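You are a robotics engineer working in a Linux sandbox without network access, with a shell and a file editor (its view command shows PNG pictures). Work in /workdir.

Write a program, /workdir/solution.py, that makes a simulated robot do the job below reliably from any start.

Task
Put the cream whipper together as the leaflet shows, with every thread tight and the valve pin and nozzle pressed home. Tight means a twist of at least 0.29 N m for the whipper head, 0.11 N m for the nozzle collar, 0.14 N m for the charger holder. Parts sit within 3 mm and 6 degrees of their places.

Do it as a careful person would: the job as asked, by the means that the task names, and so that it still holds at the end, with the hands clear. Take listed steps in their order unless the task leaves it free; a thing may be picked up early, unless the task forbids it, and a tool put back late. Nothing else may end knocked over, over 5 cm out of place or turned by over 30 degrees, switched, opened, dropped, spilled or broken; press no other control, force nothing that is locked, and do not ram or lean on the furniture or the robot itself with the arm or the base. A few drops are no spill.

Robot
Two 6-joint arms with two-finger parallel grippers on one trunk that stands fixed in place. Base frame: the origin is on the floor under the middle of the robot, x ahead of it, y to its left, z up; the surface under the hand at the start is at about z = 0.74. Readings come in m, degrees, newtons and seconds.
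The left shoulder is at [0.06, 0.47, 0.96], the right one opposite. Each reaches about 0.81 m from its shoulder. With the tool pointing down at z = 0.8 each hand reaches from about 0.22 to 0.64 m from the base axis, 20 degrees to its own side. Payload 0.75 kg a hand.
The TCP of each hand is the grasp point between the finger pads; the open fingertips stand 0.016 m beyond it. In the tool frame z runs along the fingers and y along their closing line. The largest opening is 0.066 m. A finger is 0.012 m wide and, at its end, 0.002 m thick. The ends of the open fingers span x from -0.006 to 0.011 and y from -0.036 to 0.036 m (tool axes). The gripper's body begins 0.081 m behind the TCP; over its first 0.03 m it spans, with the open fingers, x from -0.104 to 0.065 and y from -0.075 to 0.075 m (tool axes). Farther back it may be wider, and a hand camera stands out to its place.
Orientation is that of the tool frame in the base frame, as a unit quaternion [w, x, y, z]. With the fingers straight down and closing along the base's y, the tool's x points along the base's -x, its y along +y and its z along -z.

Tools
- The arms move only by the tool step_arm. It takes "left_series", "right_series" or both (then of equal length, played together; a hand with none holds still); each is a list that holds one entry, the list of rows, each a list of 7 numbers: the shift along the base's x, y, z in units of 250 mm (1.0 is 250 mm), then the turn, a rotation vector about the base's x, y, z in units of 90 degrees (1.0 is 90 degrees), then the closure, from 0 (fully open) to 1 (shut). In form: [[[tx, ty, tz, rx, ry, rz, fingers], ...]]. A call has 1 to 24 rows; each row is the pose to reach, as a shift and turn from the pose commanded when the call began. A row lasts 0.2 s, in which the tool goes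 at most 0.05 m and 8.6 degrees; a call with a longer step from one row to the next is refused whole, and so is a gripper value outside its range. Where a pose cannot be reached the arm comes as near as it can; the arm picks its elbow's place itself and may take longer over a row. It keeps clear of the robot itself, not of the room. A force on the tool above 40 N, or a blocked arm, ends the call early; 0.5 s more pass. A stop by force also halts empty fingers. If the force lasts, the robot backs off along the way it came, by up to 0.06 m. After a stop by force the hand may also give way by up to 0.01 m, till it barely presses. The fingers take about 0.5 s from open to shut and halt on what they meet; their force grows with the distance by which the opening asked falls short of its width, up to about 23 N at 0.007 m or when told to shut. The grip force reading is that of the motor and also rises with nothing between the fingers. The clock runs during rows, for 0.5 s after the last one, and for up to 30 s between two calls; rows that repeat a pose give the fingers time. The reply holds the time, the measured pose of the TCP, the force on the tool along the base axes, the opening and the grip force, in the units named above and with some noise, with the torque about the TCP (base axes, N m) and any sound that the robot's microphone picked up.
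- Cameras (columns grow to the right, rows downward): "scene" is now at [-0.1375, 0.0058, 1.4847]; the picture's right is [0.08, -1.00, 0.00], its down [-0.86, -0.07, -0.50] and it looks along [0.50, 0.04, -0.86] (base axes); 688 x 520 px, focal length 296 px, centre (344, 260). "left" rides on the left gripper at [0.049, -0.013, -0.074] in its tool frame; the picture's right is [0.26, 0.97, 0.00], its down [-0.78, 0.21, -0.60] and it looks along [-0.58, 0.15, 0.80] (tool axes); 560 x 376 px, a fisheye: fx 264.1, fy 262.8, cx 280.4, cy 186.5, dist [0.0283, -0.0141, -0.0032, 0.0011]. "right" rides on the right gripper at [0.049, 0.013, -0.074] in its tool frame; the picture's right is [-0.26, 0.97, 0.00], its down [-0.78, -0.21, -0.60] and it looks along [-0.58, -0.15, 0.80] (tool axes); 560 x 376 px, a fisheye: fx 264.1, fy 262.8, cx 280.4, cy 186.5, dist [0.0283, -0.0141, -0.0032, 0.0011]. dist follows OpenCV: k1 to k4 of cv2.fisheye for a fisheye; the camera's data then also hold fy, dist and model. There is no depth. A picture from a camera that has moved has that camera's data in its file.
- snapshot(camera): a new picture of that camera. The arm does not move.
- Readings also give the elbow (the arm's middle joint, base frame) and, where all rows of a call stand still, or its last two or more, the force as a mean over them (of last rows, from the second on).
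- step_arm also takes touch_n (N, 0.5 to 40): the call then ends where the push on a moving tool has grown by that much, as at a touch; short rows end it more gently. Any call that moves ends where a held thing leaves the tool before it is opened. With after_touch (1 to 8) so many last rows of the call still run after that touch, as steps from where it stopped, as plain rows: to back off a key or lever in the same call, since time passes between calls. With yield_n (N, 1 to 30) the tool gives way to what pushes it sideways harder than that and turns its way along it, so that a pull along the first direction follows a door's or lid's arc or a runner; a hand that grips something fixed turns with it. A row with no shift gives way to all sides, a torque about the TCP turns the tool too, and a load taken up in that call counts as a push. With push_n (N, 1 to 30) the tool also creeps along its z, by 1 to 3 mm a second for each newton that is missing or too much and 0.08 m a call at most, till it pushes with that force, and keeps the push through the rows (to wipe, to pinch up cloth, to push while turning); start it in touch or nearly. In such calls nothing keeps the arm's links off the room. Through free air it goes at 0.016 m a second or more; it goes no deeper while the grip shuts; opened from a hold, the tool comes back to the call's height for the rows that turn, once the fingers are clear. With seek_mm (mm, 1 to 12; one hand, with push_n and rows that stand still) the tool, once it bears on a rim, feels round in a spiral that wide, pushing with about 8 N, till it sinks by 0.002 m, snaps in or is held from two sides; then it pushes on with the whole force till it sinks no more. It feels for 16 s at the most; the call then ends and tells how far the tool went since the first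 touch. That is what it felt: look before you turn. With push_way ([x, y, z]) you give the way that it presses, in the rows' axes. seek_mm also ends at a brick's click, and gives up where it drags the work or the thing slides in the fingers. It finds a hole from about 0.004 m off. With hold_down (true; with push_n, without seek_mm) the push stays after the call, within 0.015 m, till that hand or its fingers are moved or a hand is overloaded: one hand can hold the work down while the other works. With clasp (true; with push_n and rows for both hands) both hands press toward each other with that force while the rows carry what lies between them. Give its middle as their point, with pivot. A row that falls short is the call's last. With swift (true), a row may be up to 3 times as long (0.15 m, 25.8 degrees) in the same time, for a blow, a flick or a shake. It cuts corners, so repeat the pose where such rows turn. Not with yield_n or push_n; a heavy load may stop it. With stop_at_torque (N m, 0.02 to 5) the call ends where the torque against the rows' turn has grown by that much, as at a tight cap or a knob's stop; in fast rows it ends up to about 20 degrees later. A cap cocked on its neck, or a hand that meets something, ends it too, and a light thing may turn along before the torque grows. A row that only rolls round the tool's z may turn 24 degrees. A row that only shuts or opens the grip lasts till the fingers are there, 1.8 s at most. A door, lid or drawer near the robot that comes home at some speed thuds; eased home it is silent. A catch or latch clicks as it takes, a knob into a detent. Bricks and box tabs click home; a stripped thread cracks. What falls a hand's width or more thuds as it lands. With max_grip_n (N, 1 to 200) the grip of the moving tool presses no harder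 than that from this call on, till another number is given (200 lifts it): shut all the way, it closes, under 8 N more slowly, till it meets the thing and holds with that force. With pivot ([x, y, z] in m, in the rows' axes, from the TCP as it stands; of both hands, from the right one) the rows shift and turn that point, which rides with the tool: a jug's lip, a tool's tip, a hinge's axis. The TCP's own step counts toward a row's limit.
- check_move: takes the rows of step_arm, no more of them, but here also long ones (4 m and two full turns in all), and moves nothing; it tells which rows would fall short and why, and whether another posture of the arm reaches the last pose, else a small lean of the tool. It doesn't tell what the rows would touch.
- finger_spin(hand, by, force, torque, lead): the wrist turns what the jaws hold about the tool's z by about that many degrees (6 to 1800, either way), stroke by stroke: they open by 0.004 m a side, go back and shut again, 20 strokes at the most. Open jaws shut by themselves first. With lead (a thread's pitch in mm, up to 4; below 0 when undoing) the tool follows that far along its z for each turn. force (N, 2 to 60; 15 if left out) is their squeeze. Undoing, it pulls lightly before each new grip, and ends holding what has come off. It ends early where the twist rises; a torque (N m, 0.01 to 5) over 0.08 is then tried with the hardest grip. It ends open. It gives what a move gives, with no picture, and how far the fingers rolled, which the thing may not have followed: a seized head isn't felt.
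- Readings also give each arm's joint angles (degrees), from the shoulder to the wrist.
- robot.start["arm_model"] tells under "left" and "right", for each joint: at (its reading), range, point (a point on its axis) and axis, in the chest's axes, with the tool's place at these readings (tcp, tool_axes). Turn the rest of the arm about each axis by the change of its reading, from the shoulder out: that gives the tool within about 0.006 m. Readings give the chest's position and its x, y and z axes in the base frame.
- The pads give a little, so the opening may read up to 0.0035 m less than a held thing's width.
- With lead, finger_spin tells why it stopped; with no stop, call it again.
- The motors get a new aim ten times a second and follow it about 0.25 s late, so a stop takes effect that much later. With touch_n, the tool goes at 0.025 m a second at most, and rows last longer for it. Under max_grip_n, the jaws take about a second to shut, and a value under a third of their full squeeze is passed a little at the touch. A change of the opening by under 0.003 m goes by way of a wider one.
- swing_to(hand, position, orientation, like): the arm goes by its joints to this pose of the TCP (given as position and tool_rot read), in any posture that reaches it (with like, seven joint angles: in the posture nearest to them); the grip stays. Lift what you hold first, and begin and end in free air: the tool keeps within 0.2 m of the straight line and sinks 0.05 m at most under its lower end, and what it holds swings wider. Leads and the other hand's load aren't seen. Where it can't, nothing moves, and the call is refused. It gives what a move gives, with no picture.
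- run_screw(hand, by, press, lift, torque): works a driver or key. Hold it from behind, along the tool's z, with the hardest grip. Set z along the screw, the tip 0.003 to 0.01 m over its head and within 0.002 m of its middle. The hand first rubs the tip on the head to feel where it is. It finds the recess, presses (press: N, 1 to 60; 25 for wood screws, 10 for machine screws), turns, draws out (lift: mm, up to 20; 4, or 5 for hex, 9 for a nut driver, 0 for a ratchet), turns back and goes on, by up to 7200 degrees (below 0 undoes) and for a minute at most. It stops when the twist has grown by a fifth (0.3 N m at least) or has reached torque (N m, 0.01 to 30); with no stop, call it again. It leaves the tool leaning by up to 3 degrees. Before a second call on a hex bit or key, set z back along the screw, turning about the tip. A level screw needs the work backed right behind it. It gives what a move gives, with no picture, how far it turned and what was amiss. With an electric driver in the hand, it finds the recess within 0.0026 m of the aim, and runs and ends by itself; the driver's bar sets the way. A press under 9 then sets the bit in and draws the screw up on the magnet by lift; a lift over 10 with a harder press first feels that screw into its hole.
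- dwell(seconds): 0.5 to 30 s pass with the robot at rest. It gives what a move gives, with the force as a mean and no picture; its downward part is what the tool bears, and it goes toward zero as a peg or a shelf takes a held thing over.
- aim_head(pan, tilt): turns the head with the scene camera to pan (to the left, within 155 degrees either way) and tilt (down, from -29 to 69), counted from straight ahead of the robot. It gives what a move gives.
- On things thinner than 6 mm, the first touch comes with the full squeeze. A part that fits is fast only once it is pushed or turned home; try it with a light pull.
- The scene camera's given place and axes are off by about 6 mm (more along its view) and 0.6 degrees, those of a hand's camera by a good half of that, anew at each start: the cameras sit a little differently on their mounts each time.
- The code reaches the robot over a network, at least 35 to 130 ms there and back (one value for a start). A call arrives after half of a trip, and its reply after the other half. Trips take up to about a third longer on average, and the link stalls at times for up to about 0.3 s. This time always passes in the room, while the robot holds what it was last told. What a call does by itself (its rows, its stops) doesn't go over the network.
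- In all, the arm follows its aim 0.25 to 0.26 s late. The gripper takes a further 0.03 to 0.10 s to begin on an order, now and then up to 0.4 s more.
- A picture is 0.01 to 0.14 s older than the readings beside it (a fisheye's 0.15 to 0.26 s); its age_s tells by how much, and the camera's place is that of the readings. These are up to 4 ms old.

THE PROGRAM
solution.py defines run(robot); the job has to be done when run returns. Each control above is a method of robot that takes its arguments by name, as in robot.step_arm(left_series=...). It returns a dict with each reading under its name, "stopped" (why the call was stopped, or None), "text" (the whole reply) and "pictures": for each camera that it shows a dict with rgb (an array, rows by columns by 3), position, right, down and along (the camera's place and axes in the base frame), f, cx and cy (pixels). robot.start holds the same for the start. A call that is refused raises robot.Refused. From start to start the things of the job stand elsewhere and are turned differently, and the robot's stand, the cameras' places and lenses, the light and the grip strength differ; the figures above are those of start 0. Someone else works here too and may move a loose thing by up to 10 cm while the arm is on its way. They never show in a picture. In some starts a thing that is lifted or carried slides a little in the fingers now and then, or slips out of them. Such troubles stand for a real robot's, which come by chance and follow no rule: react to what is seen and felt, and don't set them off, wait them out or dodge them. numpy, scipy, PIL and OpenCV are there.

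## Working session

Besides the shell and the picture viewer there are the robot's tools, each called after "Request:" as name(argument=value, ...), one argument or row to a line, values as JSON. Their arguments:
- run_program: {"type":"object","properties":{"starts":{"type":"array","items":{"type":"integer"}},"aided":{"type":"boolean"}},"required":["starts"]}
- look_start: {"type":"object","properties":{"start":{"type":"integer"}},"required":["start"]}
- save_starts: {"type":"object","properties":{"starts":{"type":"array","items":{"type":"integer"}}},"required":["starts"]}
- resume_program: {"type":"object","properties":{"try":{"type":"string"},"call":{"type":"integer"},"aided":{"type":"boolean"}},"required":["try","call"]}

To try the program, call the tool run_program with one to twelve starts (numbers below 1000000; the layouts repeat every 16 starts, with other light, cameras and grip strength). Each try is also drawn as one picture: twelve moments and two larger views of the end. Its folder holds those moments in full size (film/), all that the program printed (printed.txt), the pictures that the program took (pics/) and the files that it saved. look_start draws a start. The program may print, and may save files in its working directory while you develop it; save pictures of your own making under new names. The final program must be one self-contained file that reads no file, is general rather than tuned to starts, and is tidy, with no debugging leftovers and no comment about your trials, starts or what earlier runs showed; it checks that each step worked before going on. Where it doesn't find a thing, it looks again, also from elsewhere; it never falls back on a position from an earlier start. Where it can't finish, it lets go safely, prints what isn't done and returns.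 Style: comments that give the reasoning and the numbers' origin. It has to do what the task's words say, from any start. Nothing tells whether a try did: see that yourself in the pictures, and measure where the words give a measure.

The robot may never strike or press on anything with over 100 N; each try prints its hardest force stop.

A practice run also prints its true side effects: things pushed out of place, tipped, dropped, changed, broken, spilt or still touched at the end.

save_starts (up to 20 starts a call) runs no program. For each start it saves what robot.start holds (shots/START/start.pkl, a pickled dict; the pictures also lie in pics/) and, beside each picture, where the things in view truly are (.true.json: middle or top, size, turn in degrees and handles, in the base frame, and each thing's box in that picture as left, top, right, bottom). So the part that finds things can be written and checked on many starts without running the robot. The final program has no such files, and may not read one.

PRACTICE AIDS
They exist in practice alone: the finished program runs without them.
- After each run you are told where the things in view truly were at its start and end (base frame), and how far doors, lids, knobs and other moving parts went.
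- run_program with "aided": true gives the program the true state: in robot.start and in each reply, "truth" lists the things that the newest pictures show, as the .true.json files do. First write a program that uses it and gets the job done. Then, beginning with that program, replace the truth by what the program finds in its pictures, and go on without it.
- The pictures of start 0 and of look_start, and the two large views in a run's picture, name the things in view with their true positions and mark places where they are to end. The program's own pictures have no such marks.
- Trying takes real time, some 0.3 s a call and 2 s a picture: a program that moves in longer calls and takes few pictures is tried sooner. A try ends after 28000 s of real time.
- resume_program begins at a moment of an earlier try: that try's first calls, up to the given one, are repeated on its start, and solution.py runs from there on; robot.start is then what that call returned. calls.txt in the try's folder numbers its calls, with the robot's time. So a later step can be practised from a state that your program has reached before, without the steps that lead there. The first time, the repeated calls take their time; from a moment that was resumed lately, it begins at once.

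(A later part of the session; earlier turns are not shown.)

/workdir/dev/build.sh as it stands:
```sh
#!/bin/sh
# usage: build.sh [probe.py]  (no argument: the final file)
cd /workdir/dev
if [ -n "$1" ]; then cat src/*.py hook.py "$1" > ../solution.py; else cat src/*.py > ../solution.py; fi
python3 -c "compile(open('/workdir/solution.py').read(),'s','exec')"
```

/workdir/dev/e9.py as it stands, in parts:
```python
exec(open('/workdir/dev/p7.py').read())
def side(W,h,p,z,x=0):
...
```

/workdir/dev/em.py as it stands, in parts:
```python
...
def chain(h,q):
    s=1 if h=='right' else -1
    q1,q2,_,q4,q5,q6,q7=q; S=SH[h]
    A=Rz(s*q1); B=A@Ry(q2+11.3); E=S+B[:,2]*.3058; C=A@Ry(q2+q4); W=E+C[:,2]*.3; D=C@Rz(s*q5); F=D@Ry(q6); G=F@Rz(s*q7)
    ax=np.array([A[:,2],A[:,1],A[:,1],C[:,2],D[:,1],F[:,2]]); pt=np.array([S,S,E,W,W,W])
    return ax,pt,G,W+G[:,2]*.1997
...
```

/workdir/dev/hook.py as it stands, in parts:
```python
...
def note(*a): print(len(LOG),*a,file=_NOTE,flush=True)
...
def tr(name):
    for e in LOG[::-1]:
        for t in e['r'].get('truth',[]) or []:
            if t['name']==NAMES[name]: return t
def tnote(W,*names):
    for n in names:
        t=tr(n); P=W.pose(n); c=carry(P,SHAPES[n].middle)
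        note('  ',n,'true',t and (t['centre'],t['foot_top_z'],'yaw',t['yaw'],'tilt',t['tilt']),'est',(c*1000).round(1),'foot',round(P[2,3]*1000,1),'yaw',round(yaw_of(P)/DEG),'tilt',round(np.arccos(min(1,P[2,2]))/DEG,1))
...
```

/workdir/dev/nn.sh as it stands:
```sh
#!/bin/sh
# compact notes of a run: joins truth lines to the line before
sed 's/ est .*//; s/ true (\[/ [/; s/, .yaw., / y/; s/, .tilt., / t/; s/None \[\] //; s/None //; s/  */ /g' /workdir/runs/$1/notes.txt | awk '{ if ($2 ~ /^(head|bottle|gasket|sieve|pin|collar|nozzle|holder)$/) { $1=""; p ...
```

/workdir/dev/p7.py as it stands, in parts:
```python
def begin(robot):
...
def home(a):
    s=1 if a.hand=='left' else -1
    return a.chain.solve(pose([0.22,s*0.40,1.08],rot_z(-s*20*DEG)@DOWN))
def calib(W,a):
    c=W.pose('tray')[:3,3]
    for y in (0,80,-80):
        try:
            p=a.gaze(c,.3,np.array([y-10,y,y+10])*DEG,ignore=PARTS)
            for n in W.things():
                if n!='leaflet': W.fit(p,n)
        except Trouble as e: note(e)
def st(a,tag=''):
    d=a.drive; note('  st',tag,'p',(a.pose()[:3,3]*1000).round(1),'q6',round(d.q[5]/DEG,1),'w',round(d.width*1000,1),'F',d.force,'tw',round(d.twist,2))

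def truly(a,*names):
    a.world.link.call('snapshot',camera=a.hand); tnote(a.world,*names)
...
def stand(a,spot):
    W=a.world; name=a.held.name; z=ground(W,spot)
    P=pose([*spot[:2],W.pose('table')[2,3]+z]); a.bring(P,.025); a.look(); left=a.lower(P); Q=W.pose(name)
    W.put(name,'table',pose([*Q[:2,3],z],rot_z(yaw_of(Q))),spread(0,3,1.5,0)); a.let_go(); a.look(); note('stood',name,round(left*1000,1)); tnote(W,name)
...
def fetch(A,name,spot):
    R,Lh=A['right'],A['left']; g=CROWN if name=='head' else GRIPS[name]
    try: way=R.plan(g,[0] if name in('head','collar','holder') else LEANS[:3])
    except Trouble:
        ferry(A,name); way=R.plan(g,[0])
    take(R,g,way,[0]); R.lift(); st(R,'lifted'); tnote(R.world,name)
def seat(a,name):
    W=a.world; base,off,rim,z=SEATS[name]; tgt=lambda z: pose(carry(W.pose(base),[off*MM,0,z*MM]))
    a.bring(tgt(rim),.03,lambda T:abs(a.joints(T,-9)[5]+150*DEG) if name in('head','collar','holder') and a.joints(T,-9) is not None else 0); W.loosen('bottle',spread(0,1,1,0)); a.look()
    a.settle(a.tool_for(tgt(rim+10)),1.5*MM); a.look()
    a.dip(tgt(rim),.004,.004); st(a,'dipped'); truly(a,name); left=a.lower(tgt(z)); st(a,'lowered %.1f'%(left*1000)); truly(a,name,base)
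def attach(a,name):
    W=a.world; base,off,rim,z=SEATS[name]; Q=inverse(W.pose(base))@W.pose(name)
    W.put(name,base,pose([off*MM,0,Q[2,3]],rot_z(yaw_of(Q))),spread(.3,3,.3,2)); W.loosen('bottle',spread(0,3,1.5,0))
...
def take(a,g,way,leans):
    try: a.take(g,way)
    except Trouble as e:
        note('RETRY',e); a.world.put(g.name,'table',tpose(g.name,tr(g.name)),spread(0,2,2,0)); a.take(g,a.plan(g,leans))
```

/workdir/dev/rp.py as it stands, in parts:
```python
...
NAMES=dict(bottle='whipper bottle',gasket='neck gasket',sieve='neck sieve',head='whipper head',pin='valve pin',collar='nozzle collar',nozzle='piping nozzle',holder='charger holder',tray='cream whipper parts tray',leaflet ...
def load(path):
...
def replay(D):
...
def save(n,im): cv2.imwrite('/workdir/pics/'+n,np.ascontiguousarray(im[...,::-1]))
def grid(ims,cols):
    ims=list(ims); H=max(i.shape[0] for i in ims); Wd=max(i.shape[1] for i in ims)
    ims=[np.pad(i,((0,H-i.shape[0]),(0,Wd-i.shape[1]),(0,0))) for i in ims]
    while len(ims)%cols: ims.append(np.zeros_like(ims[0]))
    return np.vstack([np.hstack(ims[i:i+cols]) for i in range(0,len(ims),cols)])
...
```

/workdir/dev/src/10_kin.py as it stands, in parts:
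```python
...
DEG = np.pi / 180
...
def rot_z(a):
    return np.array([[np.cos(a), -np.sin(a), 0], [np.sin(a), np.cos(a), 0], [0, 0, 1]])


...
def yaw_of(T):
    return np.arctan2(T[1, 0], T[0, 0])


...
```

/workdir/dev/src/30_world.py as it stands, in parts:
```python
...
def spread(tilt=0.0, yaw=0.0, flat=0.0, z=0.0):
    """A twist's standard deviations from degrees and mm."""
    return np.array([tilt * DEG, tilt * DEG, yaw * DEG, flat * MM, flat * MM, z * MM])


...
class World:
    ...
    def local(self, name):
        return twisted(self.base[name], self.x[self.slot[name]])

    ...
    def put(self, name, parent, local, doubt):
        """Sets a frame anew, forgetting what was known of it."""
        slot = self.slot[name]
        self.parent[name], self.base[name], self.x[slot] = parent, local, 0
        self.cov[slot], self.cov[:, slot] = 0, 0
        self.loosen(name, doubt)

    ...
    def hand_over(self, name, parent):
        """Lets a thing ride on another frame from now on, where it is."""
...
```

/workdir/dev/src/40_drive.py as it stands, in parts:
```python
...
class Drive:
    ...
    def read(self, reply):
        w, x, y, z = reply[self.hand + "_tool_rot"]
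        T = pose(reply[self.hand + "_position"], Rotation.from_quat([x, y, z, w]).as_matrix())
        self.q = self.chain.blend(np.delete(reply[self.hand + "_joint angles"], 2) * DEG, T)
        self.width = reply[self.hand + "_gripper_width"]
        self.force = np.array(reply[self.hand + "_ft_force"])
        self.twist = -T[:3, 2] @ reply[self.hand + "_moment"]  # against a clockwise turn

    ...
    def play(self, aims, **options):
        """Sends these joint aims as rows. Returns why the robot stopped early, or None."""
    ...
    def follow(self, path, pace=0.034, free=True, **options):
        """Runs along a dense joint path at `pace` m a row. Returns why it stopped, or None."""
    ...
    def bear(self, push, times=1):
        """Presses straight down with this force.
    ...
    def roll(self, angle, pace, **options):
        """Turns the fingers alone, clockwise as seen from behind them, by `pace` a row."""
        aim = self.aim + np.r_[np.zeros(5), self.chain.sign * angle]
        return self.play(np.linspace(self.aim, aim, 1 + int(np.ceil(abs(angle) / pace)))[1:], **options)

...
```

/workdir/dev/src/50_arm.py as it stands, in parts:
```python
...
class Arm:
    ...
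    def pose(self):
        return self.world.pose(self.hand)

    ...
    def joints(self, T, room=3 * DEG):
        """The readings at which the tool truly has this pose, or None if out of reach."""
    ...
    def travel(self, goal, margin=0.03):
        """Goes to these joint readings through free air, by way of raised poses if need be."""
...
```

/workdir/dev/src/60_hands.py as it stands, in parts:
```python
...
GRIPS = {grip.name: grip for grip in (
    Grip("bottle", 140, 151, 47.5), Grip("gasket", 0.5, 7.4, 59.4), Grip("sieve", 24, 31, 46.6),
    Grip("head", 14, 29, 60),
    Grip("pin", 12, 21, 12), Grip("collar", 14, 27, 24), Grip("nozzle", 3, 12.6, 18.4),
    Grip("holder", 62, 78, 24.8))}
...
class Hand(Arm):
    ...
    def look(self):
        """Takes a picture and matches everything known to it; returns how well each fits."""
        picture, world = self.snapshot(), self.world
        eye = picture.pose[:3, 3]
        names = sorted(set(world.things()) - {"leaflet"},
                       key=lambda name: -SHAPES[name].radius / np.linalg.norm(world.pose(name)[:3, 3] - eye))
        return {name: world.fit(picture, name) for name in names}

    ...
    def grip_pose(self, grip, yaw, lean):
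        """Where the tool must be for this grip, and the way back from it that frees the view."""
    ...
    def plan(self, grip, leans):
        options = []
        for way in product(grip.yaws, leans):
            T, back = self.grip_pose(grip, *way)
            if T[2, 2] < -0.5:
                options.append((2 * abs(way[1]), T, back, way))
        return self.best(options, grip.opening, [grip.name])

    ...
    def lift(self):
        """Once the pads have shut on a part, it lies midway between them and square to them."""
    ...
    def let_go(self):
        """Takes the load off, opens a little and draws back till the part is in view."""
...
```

View /workdir/start0/pics/000_scene.png

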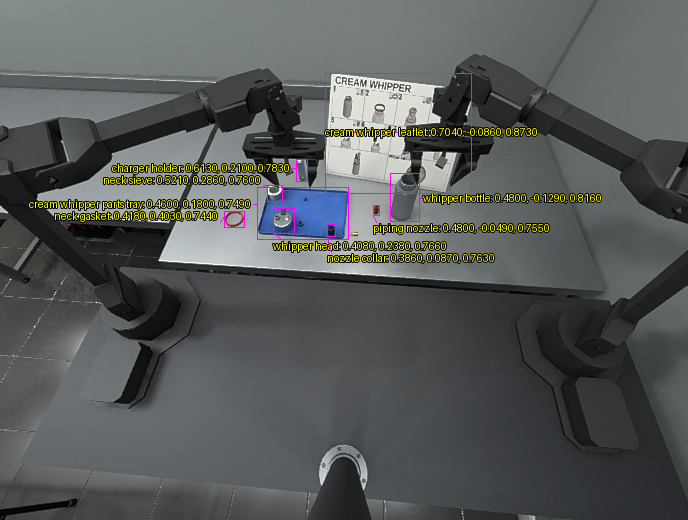

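```bash
cd /workdir && ls runs | head -80; ls shots/0 shots/0/pics; cat shots/0/pics/*scene*.true.json | head -c 2500; ls runs/006_start0 runs/018_*
```

```text
002_start0
003_start0
003_start1
003_start5
004_start1
005_start1
006_start0
006_start1
006_start10
006_start11
006_start2
006_start3
006_start4
006_start5
006_start6
006_start7
006_start8
006_start9
007_start1
007_start4
007_start7
008_start1
008_start5
009_start2
009_start3
009_start9
010_start3
010_start7
011_start3
012_start3
013_start3
014_start3
015_start3
016_start12
016_start8
017_start3
017_start8
018_start15
018_start7
018_start8
019_start3
019_start7
shots/0:
pics
start.pkl

shots/0/pics:
000_left.json
000_left.png
000_left.true.json
000_right.json
000_right.png
000_right.true.json
000_scene.json
000_scene.png
000_scene.true.json
{"time_s": 0.0, "things": [{"name": "whipper bottle", "centre": [0.48, -0.129, 0.816], "size": [0.066, 0.066, 0.152], "yaw": 88.0, "tilt": 0, "foot_top_z": [0.74, 0.892], "box": [390, 173, 419, 221]}, {"name": "neck gasket", "centre": [0.418, 0.403, 0.744], "size": [0.06, 0.06, 0.008], "yaw": 1.0, "tilt": 0, "foot_top_z": [0.74, 0.748], "box": [224, 211, 244, 227]}, {"name": "neck sieve", "centre": [0.521, 0.286, 0.76], "size": [0.047, 0.047, 0.032], "yaw": 78.0, "tilt": 0, "foot_top_z": [0.744, 0.776], "box": [267, 185, 282, 201]}, {"name": "whipper head", "centre": [0.408, 0.238, 0.766], "size": [0.06, 0.066, 0.045], "yaw": -89.0, "tilt": 0, "foot_top_z": [0.744, 0.789], "box": [273, 208, 294, 233]}, {"name": "valve pin", "centre": [0.385, 0.015, 0.746], "size": [0.012, 0.012, 0.022], "yaw": 5.0, "tilt": 90, "foot_top_z": [0.739, 0.753]}, {"name": "nozzle collar", "centre": [0.386, 0.087, 0.763], "size": [0.024, 0.024, 0.039], "yaw": -143.0, "tilt": 0, "foot_top_z": [0.744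, 0.783], "box": [327, 224, 335, 236]}, {"name": "piping nozzle", "centre": [0.48, -0.049, 0.755], "size": [0.018, 0.018, 0.03], "yaw": 19.0, "tilt": 0, "foot_top_z": [0.74, 0.77], "box": [373, 205, 379, 215]}, {"name": "charger holder", "centre": [0.613, 0.21, 0.783], "size": [0.025, 0.025, 0.087], "yaw": -116.0, "tilt": 0, "foot_top_z": [0.74, 0.827], "box": [296, 159, 307, 181]}, {"name": "cream whipper parts tray", "centre": [0.46, 0.18, 0.749], "size": [0.27, 0.19, 0.018], "yaw": -90.0, "tilt": 0, "foot_top_z": [0.74, 0.758], "box": [257, 187, 348, 239]}, {"name": "cream whipper leaflet", "centre": [0.704, -0.086, 0.873], "size": [0.42, 0.193, 0.265], "yaw": -98.0, "tilt": 0, "foot_top_z": [0.74, 1.005], "box": [325, 73, 471, 193]}]}runs/006_start0:
calls.txt
film
film.png
log.pkl
pics
printed.txt
solution.py

runs/018_start15:
calls.txt
film
film.png
log.pkl
notes.txt
pics
printed.txt
solution.py

runs/018_start7:
calls.txt
film
film.png
log.pkl
notes.txt
pics
printed.txt
solution.py

runs/018_start8:
calls.txt
film
film.png
log.pkl
notes.txt
pics
printed.txt
solution.py
```

```bash
cd /workdir/dev && export OMP_NUM_THREADS=1 OPENBLAS_NUM_THREADS=1 && cat > s1.py <<'E'
exec(open('rp.py').read())
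for s in (1,):
    D=load('../runs/006_start%d'%s); W,G=replay(D); ims=[]
    for p in G:
        print(p.camera,p.pose[:3,3],p.pose[:3,2]); ims.append(cv2.resize(p.rgb,(448,300) if p.camera!='scene' else (397,300)))
    save('a.png',grid(ims,4))
for s in range(16):
    J=__import__('json').load(open('../shots/%d/pics/000_scene.true.json'%s))['things']
    T={k:t for k,n in NAMES.items() for t in J if t['name']==n}
    for c in('left','right'):
        for t in __import__('json').load(open('../shots/%d/pics/000_%s.true.json'%(s,c)))['things']:
            for k,n in NAMES.items():
                if t['name']==n: T.setdefault(k,t)
    print(s,' '.join('%s(%d,%d%s)'%(k[:3],t['centre'][0]*1000,t['centre'][1]*1000,(',y%d'%t['yaw'] if k in('tray','leaflet','head') else '')+('L' if t['tilt'] and k!='leaflet' else '')) for k,t in sorted(T.items(),key=lambda kt:list(NAMES).index(kt[0]))))
E
python3 s1.py
```

```text
scene [-0.13 -0.    1.49] [ 0.57 -0.   -0.82]
left [0.26 0.38 1.03] [ 0.49 -0.83 -0.27]
left [0.24 0.14 1.08] [ 0.78  0.1  -0.62]
left [0.24 0.14 1.08] [ 0.78  0.1  -0.62]
left [0.33 0.01 1.04] [ 0.38  0.84 -0.39]
left [0.39 0.25 1.04] [ 0.75 -0.31 -0.59]
left [0.47 0.36 1.03] [-0.59 -0.69 -0.42]
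right [ 0.23 -0.11  1.06] [ 0.81  0.36 -0.45]
right [ 0.42 -0.19  1.02] [ 0.06  0.96 -0.26]
right [ 0.42 -0.19  1.02] [ 0.06  0.96 -0.26]
right [ 0.24 -0.14  1.07] [ 0.87 -0.02 -0.5 ]
right [ 0.46 -0.31  1.07] [-0.49  0.71 -0.51]
right [ 0.22 -0.18  1.09] [ 0.6  -0.29 -0.75]
0 bot(480,-129) gas(418,403) sie(521,286) hea(408,238,y-89) pin(385,15L) col(386,87) noz(480,-49) hol(613,210) tra(460,180,y-90) lea(704,-86,y-98)
1 bot(341,-130) gas(368,174) sie(458,220) hea(441,36,y-134) pin(263,8) col(539,224) noz(479,-192) hol(281,103) tra(410,130,y-90) lea(645,-70,y-85)
2 bot(453,-290) gas(420,110) sie(518,109) hea(521,-178,y-94) pin(295,31) col(299,77) noz(328,-250) hol(439,-166) tra(460,30,y-90)
3 bot(311,-193) gas(430,-39) sie(360,99) hea(434,-238,y-94) pin(587,55) col(520,210) noz(436,91) hol(308,177) tra(410,30,y-90) lea(665,-228,y-89)
4 bot(467,-193) gas(356,180) sie(499,-57) hea(339,-43,y108) pin(309,18) col(432,319) noz(428,197) hol(459,-126) tra(417,134,y-91) lea(665,-61,y-93)
5 bot(438,-112) gas(370,210) sie(294,310) hea(444,79,y17) pin(451,-180) col(346,-149) noz(479,9) hol(519,241) tra(410,130,y-90) lea(636,-44,y-93)
6 bot(335,-122) gas(440,277) sie(628,253) hea(442,-80,y-13) pin(468,-140) col(544,-61) noz(499,177) hol(433,364) tra(460,180,y-90)
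7 bot(316,-140) gas(290,281) sie(308,116) hea(436,-113,y-43) pin(297,-63) col(502,145) noz(364,-70) hol(379,273) tra(360,80,y-90) lea(614,-146,y-85)
8 bot(363,-199) gas(517,265) sie(342,265) hea(515,-9,y-62) pin(356,-112) col(446,-234) noz(399,-12) hol(520,-107) tra(460,80,y-90) lea(703,-225,y-95)
9 bot(440,-109) gas(370,210) sie(545,302) hea(454,73,y-169) pin(564,167) col(263,-107) noz(305,-87) hol(311,-137) tra(410,130,y-90) lea(644,-138,y-86)
10 bot(430,-150) gas(504,249) sie(309,319) hea(488,105,y-90) pin(587,188) col(423,73) noz(625,192) hol(540,4) tra(460,180,y-90) lea(690,-150,y-86)
11 bot(442,-71) gas(537,313) sie(537,-79) hea(495,124,y-172) pin(337,221L) col(474,-244) noz(305,298) hol(350,-56) tra(460,130,y-90)
12 bot(301,-149) gas(362,114) sie(411,15) hea(529,97,y-79) pin(342,-265) col(280,-54) noz(309,-251) hol(434,-247) lea(579,-189,y-92)
13 bot(326,-75) gas(265,328) sie(511,311) hea(335,209,y82) pin(431,152) col(440,-69) noz(283,112) hol(484,215) tra(360,130,y-90) lea(575,-39,y-89)
14 bot(447,-23) gas(399,262) sie(298,359) hea(412,101,y-174) pin(446,-98) col(341,83) noz(367,-108) hol(624,210) tra(392,204,y-87) lea(630,-146,y-88)
15 bot(434,-158) gas(438,190) sie(407,287) hea(454,64,y158) pin(274,-37) col(347,44) noz(359,-47) hol(563,250) tra(410,130,y-90) lea(669,-41,y-79)
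```

View /workdir/pics/a.png

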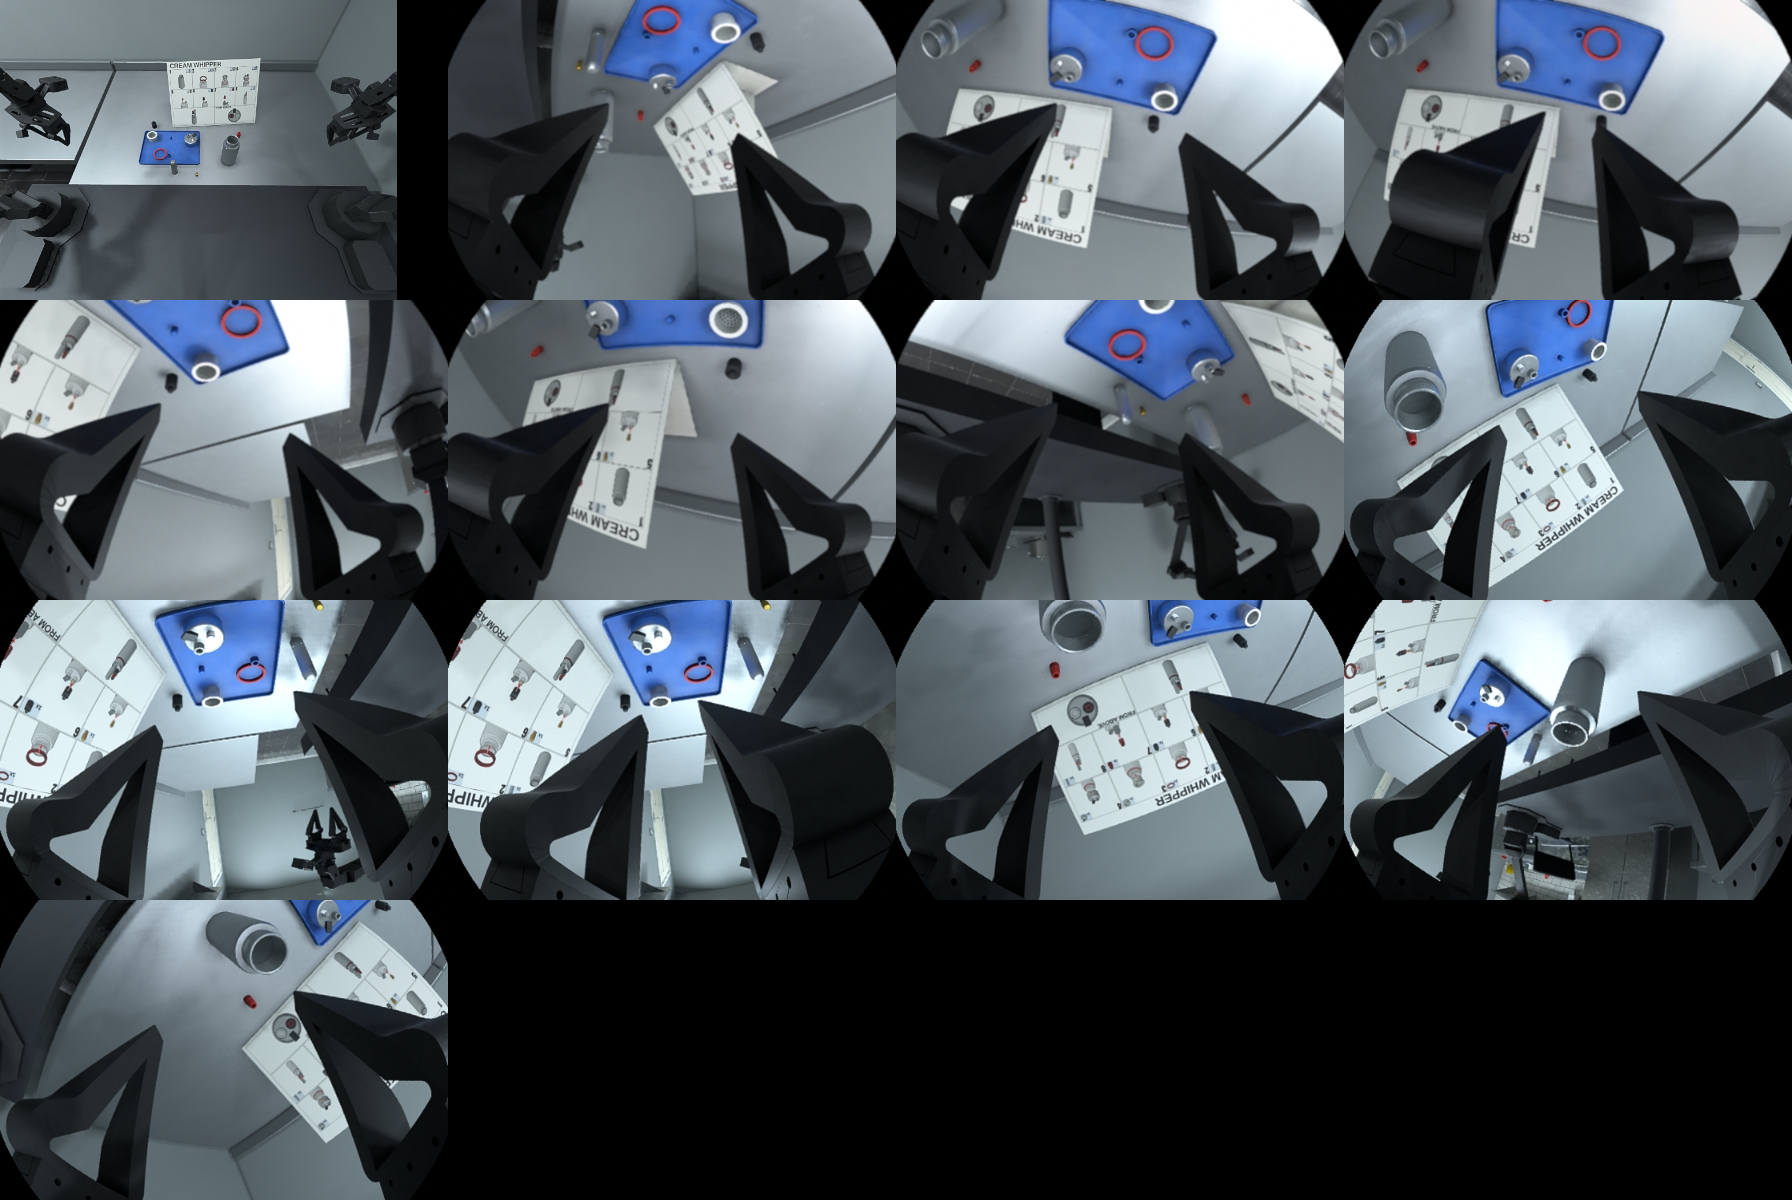

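```bash
cd /workdir/dev && cat > e10.py <<'E'
exec(open('/workdir/dev/p7.py').read())
def hyst(a,tag,steps):
    d=a.drive; q0=d.q[5]; out=[]
    for s in steps:
        aim=d.aim+np.r_[np.zeros(5),d.chain.sign*s*DEG]; d.play([aim]*4); out.append('%.2f:%.2f'%((d.q[5]-q0)/DEG,d.twist))
    note('hyst',tag,'F',d.force,' '.join(out))
def screw(a,name,push,limit):
    W=a.world; d=a.drive; g=a.held; total=0
    for s in range(12):
        d.bear(push,3); st(a,'bear'); ms=[]; q0=d.q[5]; end=min(160*DEG,q0+(180 if name=='head' else 400)*DEG); tight=False
        if W.parent[name]!=a.hand: W.hand_over(name,a.hand)
        while d.q[5]<end-3*DEG and not tight:
            d.roll(min(30*DEG,end-d.q[5]),8*DEG); ms.append(d.twist); tight=d.twist>limit
        total+=d.q[5]-q0; note('stroke',s,round(total/DEG),np.array(ms)); st(a); truly(a,name,'bottle')
        if tight:
            for F in dict(head=(30,36),collar=(19,),holder=(22,))[name]:
                d.bear(F,3); hyst(a,'%s %d'%(name,F),[1.5]*5+[-.5]*10); truly(a,name,'bottle')
        attach(a,name); a.let_go()
        if tight:
            hyst(a,'free',[1]*4+[-1]*4)
            t=tr('head'); b=tr('bottle'); W.put('bottle','table',pose([*b['centre'][:2],0],rot_z(t['yaw']*DEG-yaw_of(W.local('head')))),spread(0,2,1.5,0))
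        a.look()
        if tight: return
        def q6(y):
            q=a.joints(a.grip_pose(g,y,0)[0]); return 9 if q is None else q[5]
        y=min(g.yaws,key=lambda y:abs(q6(y)+(100 if name=='head' else 150)*DEG))
        q=d.q.copy(); q[5]=q6(y); d.follow(np.linspace(d.q,q,60)); a.take(g,(y,0))
def main(robot):
    L,W,A=begin(robot); R=A['right']; spot=(.30,-.14)
    calib(W,A['left']); A['left'].travel(home(A['left'])); calib(W,R)
    g=GRIPS['bottle']; R.take(g,R.plan(g,[0])); R.lift(); stand(R,(.44,-.43))
    for name in ('gasket','sieve','head','holder'):
        note('=====',name)
        fetch(A,name,spot); seat(R,name)
        if name in('head','collar','holder'): screw(R,name,*dict(head=(25,.2),collar=(10,.1),holder=(14,.13))[name])
        else:
            attach(R,name); R.let_go(); R.look(); tnote(W,name)
        R.travel(home(R))
E
./build.sh e10.py
```

```text
(no output)
```

Request:
run_program(
  starts=[7,13,4,1,21,26],
  aided=true,
)

```text
start 7: the program ran to its end; ended at 546 s after 352 calls; force stops 1, the hardest at 40 N; side effects: whipper head is still touched; picture: runs/020_start7/film.png
truly, at the start (base frame, m): whipper bottle middle [0.316, -0.14, 0.816], turned -7.0 degrees; neck gasket middle [0.29, 0.281, 0.744], turned 24.0 degrees; neck sieve middle [0.308, 0.116, 0.76], turned 172.0 degrees; whipper head middle [0.436, -0.113, 0.762], turned -43.0 degrees; valve pin middle [0.297, -0.063, 0.751], turned 145.0 degrees; nozzle collar middle [0.502, 0.145, 0.76], turned -128.0 degrees; piping nozzle middle [0.364, -0.07, 0.755], turned -19.0 degrees; charger holder middle [0.379, 0.273, 0.783], turned -11.0 degrees; cream whipper parts tray middle [0.36, 0.08, 0.749], turned -90.0 degrees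; cream whipper leaflet middle [0.614, -0.146, 0.873], turned -85.0 degrees
truly, at the end (base frame, m): whipper bottle middle [0.439, -0.426, 0.816], turned -87.0 degrees; neck gasket middle [0.439, -0.426, 0.874], turned -76.0 degrees; neck sieve middle [0.439, -0.427, 0.884], turned 76.0 degrees; whipper head middle [0.438, -0.424, 0.901], turned 29.0 degrees; valve pin middle [0.297, -0.063, 0.751], turned 145.0 degrees; nozzle collar middle [0.502, 0.145, 0.76], turned -128.0 degrees; piping nozzle middle [0.364, -0.07, 0.755], turned -19.0 degrees; charger holder middle [0.379, 0.273, 0.783], turned -11.0 degrees; cream whipper leaflet middle [0.614, -0.146, 0.873], turned -85.0 degrees
Trouble('the right arm was stopped: stopped in row 5 (right hand): the force on the tool passed its limit at 40 N (the readings are from after the stop); the commanded pose is now the measured one')

start 13: the program ran to its end; ended at 928 s after 618 calls; force stops 0; side effects: none; picture: runs/020_start13/film.png
truly, at the start (base frame, m): whipper bottle middle [0.326, -0.075, 0.816], turned 89.0 degrees; neck gasket middle [0.265, 0.328, 0.744], turned 164.0 degrees; neck sieve middle [0.511, 0.311, 0.756], turned 14.0 degrees; whipper head middle [0.335, 0.209, 0.766], turned 82.0 degrees; valve pin middle [0.431, 0.152, 0.755], turned 32.0 degrees; nozzle collar middle [0.44, -0.069, 0.76], turned 99.0 degrees; piping nozzle middle [0.283, 0.112, 0.759], turned -124.0 degrees; charger holder middle [0.484, 0.215, 0.783], turned -14.0 degrees; cream whipper parts tray middle [0.36, 0.13, 0.749], turned -90.0 degrees; cream whipper leaflet middle [0.575, -0.039, 0.873], turned -89.0 degrees
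truly, at the end (base frame, m): whipper bottle middle [0.429, -0.439, 0.816], turned -12.0 degrees; neck gasket middle [0.43, -0.439, 0.874], turned 15.0 degrees; whipper head middle [0.43, -0.442, 0.9], turned -168.0 degrees; nozzle collar middle [0.44, -0.069, 0.76], turned 99.0 degrees; piping nozzle middle [0.283, 0.112, 0.759], turned -124.0 degrees; charger holder middle [0.414, -0.442, 0.954], turned 45.0 degrees

start 4: the program ran to its end; ended at 832 s after 564 calls; force stops 0; side effects: none; picture: runs/020_start4/film.png
truly, at the start (base frame, m): whipper bottle middle [0.467, -0.193, 0.816], turned 86.0 degrees; neck gasket middle [0.356, 0.18, 0.748], turned 170.0 degrees; neck sieve middle [0.499, -0.057, 0.756], turned 41.0 degrees; whipper head middle [0.339, -0.043, 0.762], turned 108.0 degrees; valve pin middle [0.309, 0.018, 0.751], turned -54.0 degrees; nozzle collar middle [0.432, 0.319, 0.76], turned 149.0 degrees; piping nozzle middle [0.428, 0.197, 0.759], turned 180.0 degrees; charger holder middle [0.459, -0.126, 0.783], turned 147.0 degrees; cream whipper parts tray middle [0.417, 0.134, 0.749], turned -91.0 degrees; cream whipper leaflet middle [0.665, -0.061, 0.873], turned -93.0 degrees
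truly, at the end (base frame, m): whipper bottle middle [0.43, -0.44, 0.816], turned -4.0 degrees; neck gasket middle [0.43, -0.44, 0.874], turned 149.0 degrees; whipper head middle [0.429, -0.443, 0.9], turned 175.0 degrees; valve pin middle [0.309, 0.018, 0.751], turned -54.0 degrees; nozzle collar middle [0.432, 0.319, 0.76], turned 149.0 degrees; piping nozzle middle [0.427, 0.197, 0.759], turned 180.0 degrees; charger holder middle [0.414, -0.439, 0.954], turned -128.0 degrees

start 1: the program ran to its end; ended at 60 s after 29 calls; force stops 0; side effects: none; picture: runs/020_start1/film.png
truly, at the start (base frame, m): whipper bottle middle [0.341, -0.13, 0.816], turned 74.0 degrees; neck gasket middle [0.368, 0.174, 0.748], turned 97.0 degrees; neck sieve middle [0.458, 0.22, 0.76], turned -56.0 degrees; whipper head middle [0.441, 0.036, 0.766], turned -134.0 degrees; valve pin middle [0.263, 0.008, 0.751], turned 65.0 degrees; nozzle collar middle [0.539, 0.224, 0.76], turned -19.0 degrees; piping nozzle middle [0.479, -0.192, 0.755], turned -83.0 degrees; charger holder middle [0.281, 0.103, 0.783], turned 51.0 degrees; cream whipper parts tray middle [0.41, 0.13, 0.749], turned -90.0 degrees; cream whipper leaflet middle [0.645, -0.07, 0.873], turned -85.0 degrees
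truly, at the end (base frame, m): whipper bottle middle [0.338, -0.397, 0.773], turned 68.0 degrees; neck gasket middle [0.368, 0.174, 0.748], turned 97.0 degrees; neck sieve middle [0.458, 0.22, 0.76], turned -56.0 degrees; whipper head middle [0.441, 0.036, 0.766], turned -134.0 degrees; valve pin middle [0.263, 0.008, 0.751], turned 65.0 degrees; nozzle collar middle [0.539, 0.224, 0.76], turned -19.0 degrees; piping nozzle middle [0.479, -0.192, 0.755], turned -83.0 degrees; charger holder middle [0.281, 0.103, 0.783], turned 51.0 degrees; cream whipper leaflet middle [0.645, -0.07, 0.873], turned -85.0 degrees
Trouble('the bottle is not in the grip')

start 21: the program ran to its end; ended at 137 s after 80 calls; force stops 0; side effects: whipper gasket is still touched; picture: runs/020_start21/film.png
truly, at the start (base frame, m): whipper bottle middle [0.438, -0.112, 0.816], turned 180.0 degrees; neck gasket middle [0.37, 0.21, 0.748], turned -90.0 degrees; neck sieve middle [0.294, 0.31, 0.756], turned -98.0 degrees; whipper head middle [0.444, 0.079, 0.766], turned 17.0 degrees; valve pin middle [0.451, -0.18, 0.751], turned 107.0 degrees; nozzle collar middle [0.346, -0.149, 0.76], turned 161.0 degrees; piping nozzle middle [0.479, 0.009, 0.759], turned 71.0 degrees; charger holder middle [0.519, 0.241, 0.783], turned -92.0 degrees; cream whipper parts tray middle [0.41, 0.13, 0.749], turned -90.0 degrees; cream whipper leaflet middle [0.636, -0.044, 0.873], turned -93.0 degrees
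truly, at the end (base frame, m): whipper bottle middle [0.442, -0.428, 0.816], turned 149.0 degrees; neck gasket middle [0.282, 0.03, 0.771], turned -39.0 degrees; neck sieve middle [0.294, 0.31, 0.756], turned -98.0 degrees; whipper head middle [0.444, 0.079, 0.766], turned 16.0 degrees; valve pin middle [0.451, -0.18, 0.751], turned 107.0 degrees; nozzle collar middle [0.346, -0.149, 0.76], turned 161.0 degrees; piping nozzle middle [0.479, 0.009, 0.759], turned 72.0 degrees; charger holder middle [0.519, 0.241, 0.783], turned -92.0 degrees; cream whipper parts tray middle [0.41, 0.13, 0.749], turned -90.0 degrees; cream whipper leaflet middle [0.636, -0.044, 0.873], turned -93.0 degrees
Trouble('no free way for the right arm')

start 26: the program ran to its end; ended at 884 s after 584 calls; force stops 0; side effects: none; picture: runs/020_start26/film.png
truly, at the start (base frame, m): whipper bottle middle [0.43, -0.149, 0.816], turned 11.0 degrees; neck gasket middle [0.504, 0.249, 0.748], turned 83.0 degrees; neck sieve middle [0.309, 0.319, 0.756], turned 36.0 degrees; whipper head middle [0.488, 0.105, 0.766], turned -90.0 degrees; valve pin middle [0.586, 0.189, 0.751], turned 115.0 degrees; nozzle collar middle [0.423, 0.073, 0.763], turned -17.0 degrees; piping nozzle middle [0.625, 0.192, 0.755], turned -132.0 degrees; charger holder middle [0.54, 0.004, 0.783], turned 58.0 degrees; cream whipper parts tray middle [0.46, 0.18, 0.749], turned -90.0 degrees
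truly, at the end (base frame, m): whipper bottle middle [0.432, -0.426, 0.816], turned -54.0 degrees; neck gasket middle [0.432, -0.426, 0.874], turned -52.0 degrees; whipper head middle [0.431, -0.423, 0.9], turned 21.0 degrees; valve pin middle [0.586, 0.189, 0.751], turned 115.0 degrees; nozzle collar middle [0.423, 0.073, 0.763], turned -17.0 degrees; piping nozzle middle [0.625, 0.192, 0.755], turned -132.0 degrees; charger holder middle [0.447, -0.42, 0.955], turned -24.0 degrees; cream whipper leaflet middle [0.69, -0.15, 0.873], turned -86.0 degrees
Trouble('the holder is not where it was')
```

```bash
cd /workdir/dev && for s in 7 13 4 26; do echo == $s; grep -E "hyst" ../runs/020_start$s/notes.txt | cut -c1-330; done; ./nn.sh 020_start13 250 | sed -n '/===== holder/,$p' | grep -v look | cut -c1-250; echo; ./nn.sh 020_start1 | tail -12 | cut -c1-200;  tail -8 ../runs/020_start1/calls.txt | cut -c1-250
```

```text
== 7
348 hyst head 30 F [-0.7  0.  29.3] 0.46:0.23 1.83:0.31 3.12:0.33 4.65:0.32 6.11:0.33 6.39:0.20 6.57:0.15 6.64:-0.01 6.64:-0.05 6.57:-0.09 6.44:-0.08 6.21:-0.17 5.66:-0.23 5.33:-0.26 5.03:-0.24
    d.bear(F,3); hyst(a,'%s %d'%(name,F),[1.5]*5+[-.5]*10); truly(a,name,'bottle')
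== 13
371 hyst head 30 F [ 1.9  1.  33.4] 0.42:0.39 2.05:0.40 3.61:0.35 5.02:0.39 6.10:0.45 6.36:0.33 6.54:0.22 6.67:0.13 6.67:0.09 6.67:0.03 6.53:-0.04 6.43:-0.15 6.25:-0.20 6.02:-0.19 5.74:-0.24
390 hyst head 36 F [ 2.1  0.6 38.9] -0.01:0.09 0.24:0.28 0.60:0.45 1.85:0.46 3.53:0.47 3.91:0.36 4.02:0.23 4.10:0.17 4.10:0.08 4.10:0.02 3.99:-0.04 3.81:-0.11 3.62:-0.16 3.43:-0.17 3.20:-0.25
403 hyst free F [-1.2 -0.1 -2.9] 0.89:-0.00 1.80:-0.01 2.90:-0.03 3.88:0.00 3.49:-0.01 1.94:0.03 1.22:-0.02 0.54:-0.06
603 hyst holder 22 F [-0.9 -1.  16.3] 0.81:0.14 2.53:0.19 3.39:0.18 5.37:0.16 7.04:0.19 7.12:0.14 6.94:0.04 6.61:0.01 6.31:-0.00 5.81:-0.06 5.41:-0.06 5.03:-0.09 4.72:-0.07 4.27:-0.08 3.58:-0.13
616 hyst free F [ 1.1  0.  -1. ] 0.98:0.01 1.93:-0.02 2.92:0.01 3.82:-0.01 3.01:-0.03 2.32:-0.00 0.91:-0.02 0.18:-0.01
== 4
338 hyst head 30 F [ 1.3  1.3 34.2] 0.74:0.29 2.01:0.33 3.64:0.39 5.35:0.34 6.43:0.36 6.81:0.27 7.04:0.09 7.05:0.01 7.03:-0.03 7.00:-0.10 6.92:-0.18 6.45:-0.21 6.32:-0.27 6.04:-0.30 5.72:-0.31
357 hyst head 36 F [-2.2  0.4 35.2] -0.09:-0.07 0.11:0.16 0.64:0.35 2.24:0.34 3.69:0.37 3.97:0.21 4.20:0.14 4.19:0.03 4.19:-0.05 4.19:-0.03 3.99:-0.18 3.89:-0.23 3.69:-0.22 3.30:-0.31 3.06:-0.27
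370 hyst free F [1.5 0.1 0.1] 1.03:-0.02 2.19:0.01 3.26:0.01 3.80:0.02 3.59:-0.01 2.86:-0.05 1.25:0.02 0.69:-0.02
549 hyst holder 22 F [-1.5  0.8 17.5] 0.95:0.15 2.17:0.16 3.41:0.19 4.84:0.23 6.15:0.22 6.47:0.21 6.53:0.03 6.35:0.02 6.18:-0.03 6.01:-0.05 5.32:-0.08 4.92:-0.09 4.34:-0.11 4.19:-0.10 3.64:-0.10
562 hyst free F [ 3.1  0.1 -0.7] 1.04:0.03 1.59:0.05 3.05:0.02 3.93:-0.00 3.42:-0.02 2.66:-0.02 1.19:0.00 0.27:-0.04
== 26
384 hyst head 30 F [ 0.3  0.9 34.3] 0.85:0.42 1.88:0.43 3.71:0.38 4.55:0.52 6.96:0.37 7.17:0.30 7.10:0.17 7.19:0.12 7.03:0.04 7.04:-0.00 6.65:-0.09 6.52:-0.06 6.34:-0.15 6.03:-0.23 5.68:-0.23
403 hyst head 36 F [ 1.9  1.6 35.6] 0.07:0.13 0.52:0.36 1.77:0.37 2.51:0.41 4.67:0.40 4.96:0.26 5.00:0.11 5.00:0.12 5.00:0.02 4.85:-0.02 4.74:-0.05 4.43:-0.10 4.15:-0.11 3.92:-0.17 3.58:-0.24
416 hyst free F [ 3.3 -0.2 -1.1] 0.98:-0.02 2.08:-0.02 2.57:0.05 4.05:-0.01 3.31:-0.06 2.49:-0.04 1.86:-0.04 0.25:0.03
405 ===== holder
405 ferry holder [0.3 0.03 0.75] [-105. 0.]
431 stood holder -0.3 | holder [.299, .031, .787], .831 y-45.0 t0)
442 st lifted p [299.8 30.5 850.6] q6 2.5 w 22.9 F [ 3.5 6.8 -3. ] tw 0.02 | holder [.299, .031, .814], .858 y-45.0 t1)
450 st dipped p [ 423.6 -439. 999.9] q6 -147.0 w 22.9 F [-1.6 -1.6 0.3] tw 0.0 | holder [.418, -.442, .964], [0.92, 1.008] y45.0 t1)
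453 st lowered 5.3 p [ 422.5 -439.4 997.1] q6 -147.4 w 22.8 F [-2.1 -0.2 12.2] tw 0.02 | holder [.417, -.442, .961], [.917, 1.005] y44.0 t0) | head [.433, -.439, .901], .923 y-156.0 t0)
457 st bear p [ 422. -439.4 997. ] q6 -147.6 w 22.8 F [-3.8 -0.3 10.5] tw -0.0
468 stroke 0 308 [0.02 0.03 0.02 0.01 0.05 0.07 0.03 0.05 0.05 0.03 0.04]
468 st p [ 422.3 -439.5 995.1] q6 160.1 w 22.8 F [ 0.5 0. 11.1] tw 0.04 | holder [.417, -.442, .959], [.916, 1.003] y96.0 t0) | bottle [.432, -.436, .816], .892 y-1.0 t0)
487 st bear p [ 422.1 -440. 995.4] q6 -153.4 w 24.1 F [ 3.2 0.8 13.7] tw 0.02
498 stroke 1 621 [0.05 0.02 0.01 0.05 0.08 0.02 0.02 0.05 0.05 0.09 0.02]
498 st p [ 421.6 -440.4 990.9] q6 160.0 w 23.2 F [1.8 0.2 9.2] tw 0.02 | holder [.416, -.443, .958], [.914, 1.001] y132.0 t0) | bottle [.431, -.437, .816], .892 y-2.0 t0)
518 st bear p [ 422.7 -440.4 994.5] q6 -152.1 w 23.9 F [-0.6 0.6 13.5] tw -0.02
529 stroke 2 933 [0.04 0.06 0.03 0.08 0.04 0.04 0.04 0.05 0.02 0.06 0.07]
529 st p [ 422.4 -440.5 991.3] q6 160.3 w 23.6 F [-2.3 0.3 8.4] tw 0.07 | holder [.417, -.442, .956], [.913, 1.0] y177.0 t0) | bottle [.432, -.436, .816], .892 y-3.0 t0)
548 st bear p [ 421.9 -440.6 991.7] q6 -153.6 w 24.0 F [ 1.2 1.1 15. ] tw 0.0
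559 stroke 3 1247 [ 0.07 0.07 0.01 0.04 0.03 0.11 0.04 -0. 0.03 0.05 0.07]
559 st p [ 421. -441.6 988.7] q6 160.1 w 24.0 F [0.8 0.3 9.1] tw 0.07 | holder [.416, -.443, .955], .998 y-135.0 t0) | bottle [.431, -.437, .816], .892 y-5.0 t0)
578 st bear p [ 421.8 -440.4 992.2] q6 -153.8 w 23.2 F [-0.8 -0.5 13.6] tw -0.0
584 stroke 4 1426 [0.03 0.03 0.04 0.09 0.06 0.15]
584 st p [ 421.4 -440.8 990.5] q6 25.0 w 22.9 F [-2.8 -0.4 12. ] tw 0.15 | holder [.414, -.442, .954], .997 y50.0 t0) | bottle [0.43, -.439, .816], .892 y-11.0 t0)
603 hyst holder 22 F [-0.9 -1. 16.3] 0.81:0.14 2.53:0.19 3.39:0.18 5.37:0.16 7.04:0.19 7.12:0.14 6.94:0.04 6.61:0.01 6.31:-0.00 5.81:-0.06 5.41:-0.06 5.03:-0.09 4.72:-0.07 4.27:-0.08 3.58:-0.13 | holder [.414, -.442, .954], .997 y45.0 t0) | bottle [.
616 hyst free F [ 1.1 0. -1. ] 0.98:0.01 1.93:-0.02 2.92:0.01 3.82:-0.01 3.01:-0.03 2.32:-0.00 0.91:-0.02 0.18:-0.01

 try: main(robot)
 ~~~~^^^^^^^
 File "solution.py", line 1264, in main
 g=GRIPS['bottle']; R.take(g,R.plan(g,[0])); R.lift(); stand(R,(.44,-.43))
 ~~~~~^^^^^^^^^^^^^^
 File "<string>", line 32, in stand
 File "solution.py", line 1127, in bring
 self.feel()
 ~~~~~~~~~^^
 File "solution.py", line 1099, in feel
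 raise Trouble(f"the {self.held.name} is not in the grip")
<run_path>.Trouble: the bottle is not in the grip
22 49.0 s step_arm
23 50.4 s step_arm
24 50.5 s snapshot
25 52.3 s step_arm
26 53.7 s step_arm
27 55.1 s step_arm
28 55.2 s snapshot
29 59.5 s step_arm
```

```bash
cd /workdir/dev && export OMP_NUM_THREADS=1 && python3 - <<'E'
import pickle,numpy as np
for run,ns in (('020_start1',range(24,30)),):
    L=pickle.load(open('../runs/%s/log.pkl'%run,'rb'))['log']
    for n in ns:
        e=L[n-1]; r=e['r']
        print(n,e['tool'],len(e['a'].get('right_series',[[]])[0]),r.get('time_s'),r.get('right_position'),r.get('right_gripper_width'),r.get('stopped'),r['text'][-120:].replace('\n',' '))
L=pickle.load(open('../runs/018_start15/log.pkl','rb'))['log']
for e in L[-6:]:
    r=e['r']; h='left' if 'left_series' in e['a'] else 'right'
    print(e['tool'],h,len(e['a'].get(h+'_series',[[]])[0]),r.get('time_s'),r.get(h+'_position'),r.get(h+'_gripper_width'),r.get('stopped'))
E
grep -i "sieve\|truly" ../runs/018_start15/printed.txt | cut -c1-600; ./nn.sh 020_start21 | tail -22 | cut -c1-200
```

```text
24 snapshot 0 None None None None taken
25 step_arm 4 52.3 [0.3414, -0.1383, 0.8992] 0.0621 None n: [-0.0001, -0.0002, 0.96] chest axes: [[1.0, 0.0, 0.0], [0.0, 1.0, 0.0], [0.0, 0.0, 1.0]] head pan, tilt: [-0.1, 55.0]
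26 step_arm 3 53.7 [0.3413, -0.1381, 0.899] 0.0475 None 0002, -0.0002, 0.96] chest axes: [[1.0, 0.0, 0.0001], [0.0, 1.0, 0.0], [-0.0001, 0.0, 1.0]] head pan, tilt: [-0.1, 55.0]
27 step_arm 4 55.1 [0.3396, -0.1389, 0.9193] 0.0475 None n: [-0.0001, -0.0002, 0.96] chest axes: [[1.0, 0.0, 0.0], [0.0, 1.0, 0.0], [0.0, 0.0, 1.0]] head pan, tilt: [-0.1, 55.0]
28 snapshot 0 None None None None taken
29 step_arm 13 59.5 [0.4324, -0.4311, 0.9268] 0.0 None n: [-0.0001, -0.0002, 0.96] chest axes: [[1.0, 0.0, 0.0], [0.0, 1.0, 0.0], [0.0, 0.0, 1.0]] head pan, tilt: [-0.1, 55.0]
step_arm right 3 212.7 [0.2693, 0.0392, 0.7828] 0.0608 None
step_arm right 3 213.9 [0.27, 0.0407, 0.7874] 0.0608 None
step_arm right 3 215.2 [0.2716, 0.0422, 0.7878] 0.0454 None
step_arm right 4 216.6 [0.2724, 0.0424, 0.8119] 0.0454 None
snapshot right 0 None None None None
step_arm right 21 222.7 [0.4439, -0.4269, 0.9699] 0.0001 stopped in row 21 (right hand): the held thing left the tool; the commanded pose is now the measured one
 ~~~~~~~~~^^
 File "solution.py", line 1099, in feel
 raise Trouble(f"the {self.held.name} is not in the grip")
<run_path>.Trouble: the gasket is not in the grip

During handling of the above exception, another exception occurred:

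Traceback (most recent call last):
 File "solution.py", line 1205, in run
 try: main(robot)
 ~~~~^^^^^^^
 File "solution.py", line 1267, in main
 fetch(A,name,spot); seat(R,name)
 ~~~~~^^^^^^^^^^^^^
 File "<string>", line 55, in fetch
 File "<string>", line 93, in take
 File "solution.py", line 1083, in take
 self.travel(self.joints(shifted(*self.grip_pose(grip, *way)), 0))
 ~~~~~~~~~~~^^^^^^^^^^^^^^^^^^^^^^^^^^^^^^^^^^^^^^^^^^^^^^^^^^^^^^
 File "solution.py", line 931, in travel
 raise Trouble(f"no free way for the {self.hand} arm")
<run_path>.Trouble: no free way for the right arm
```

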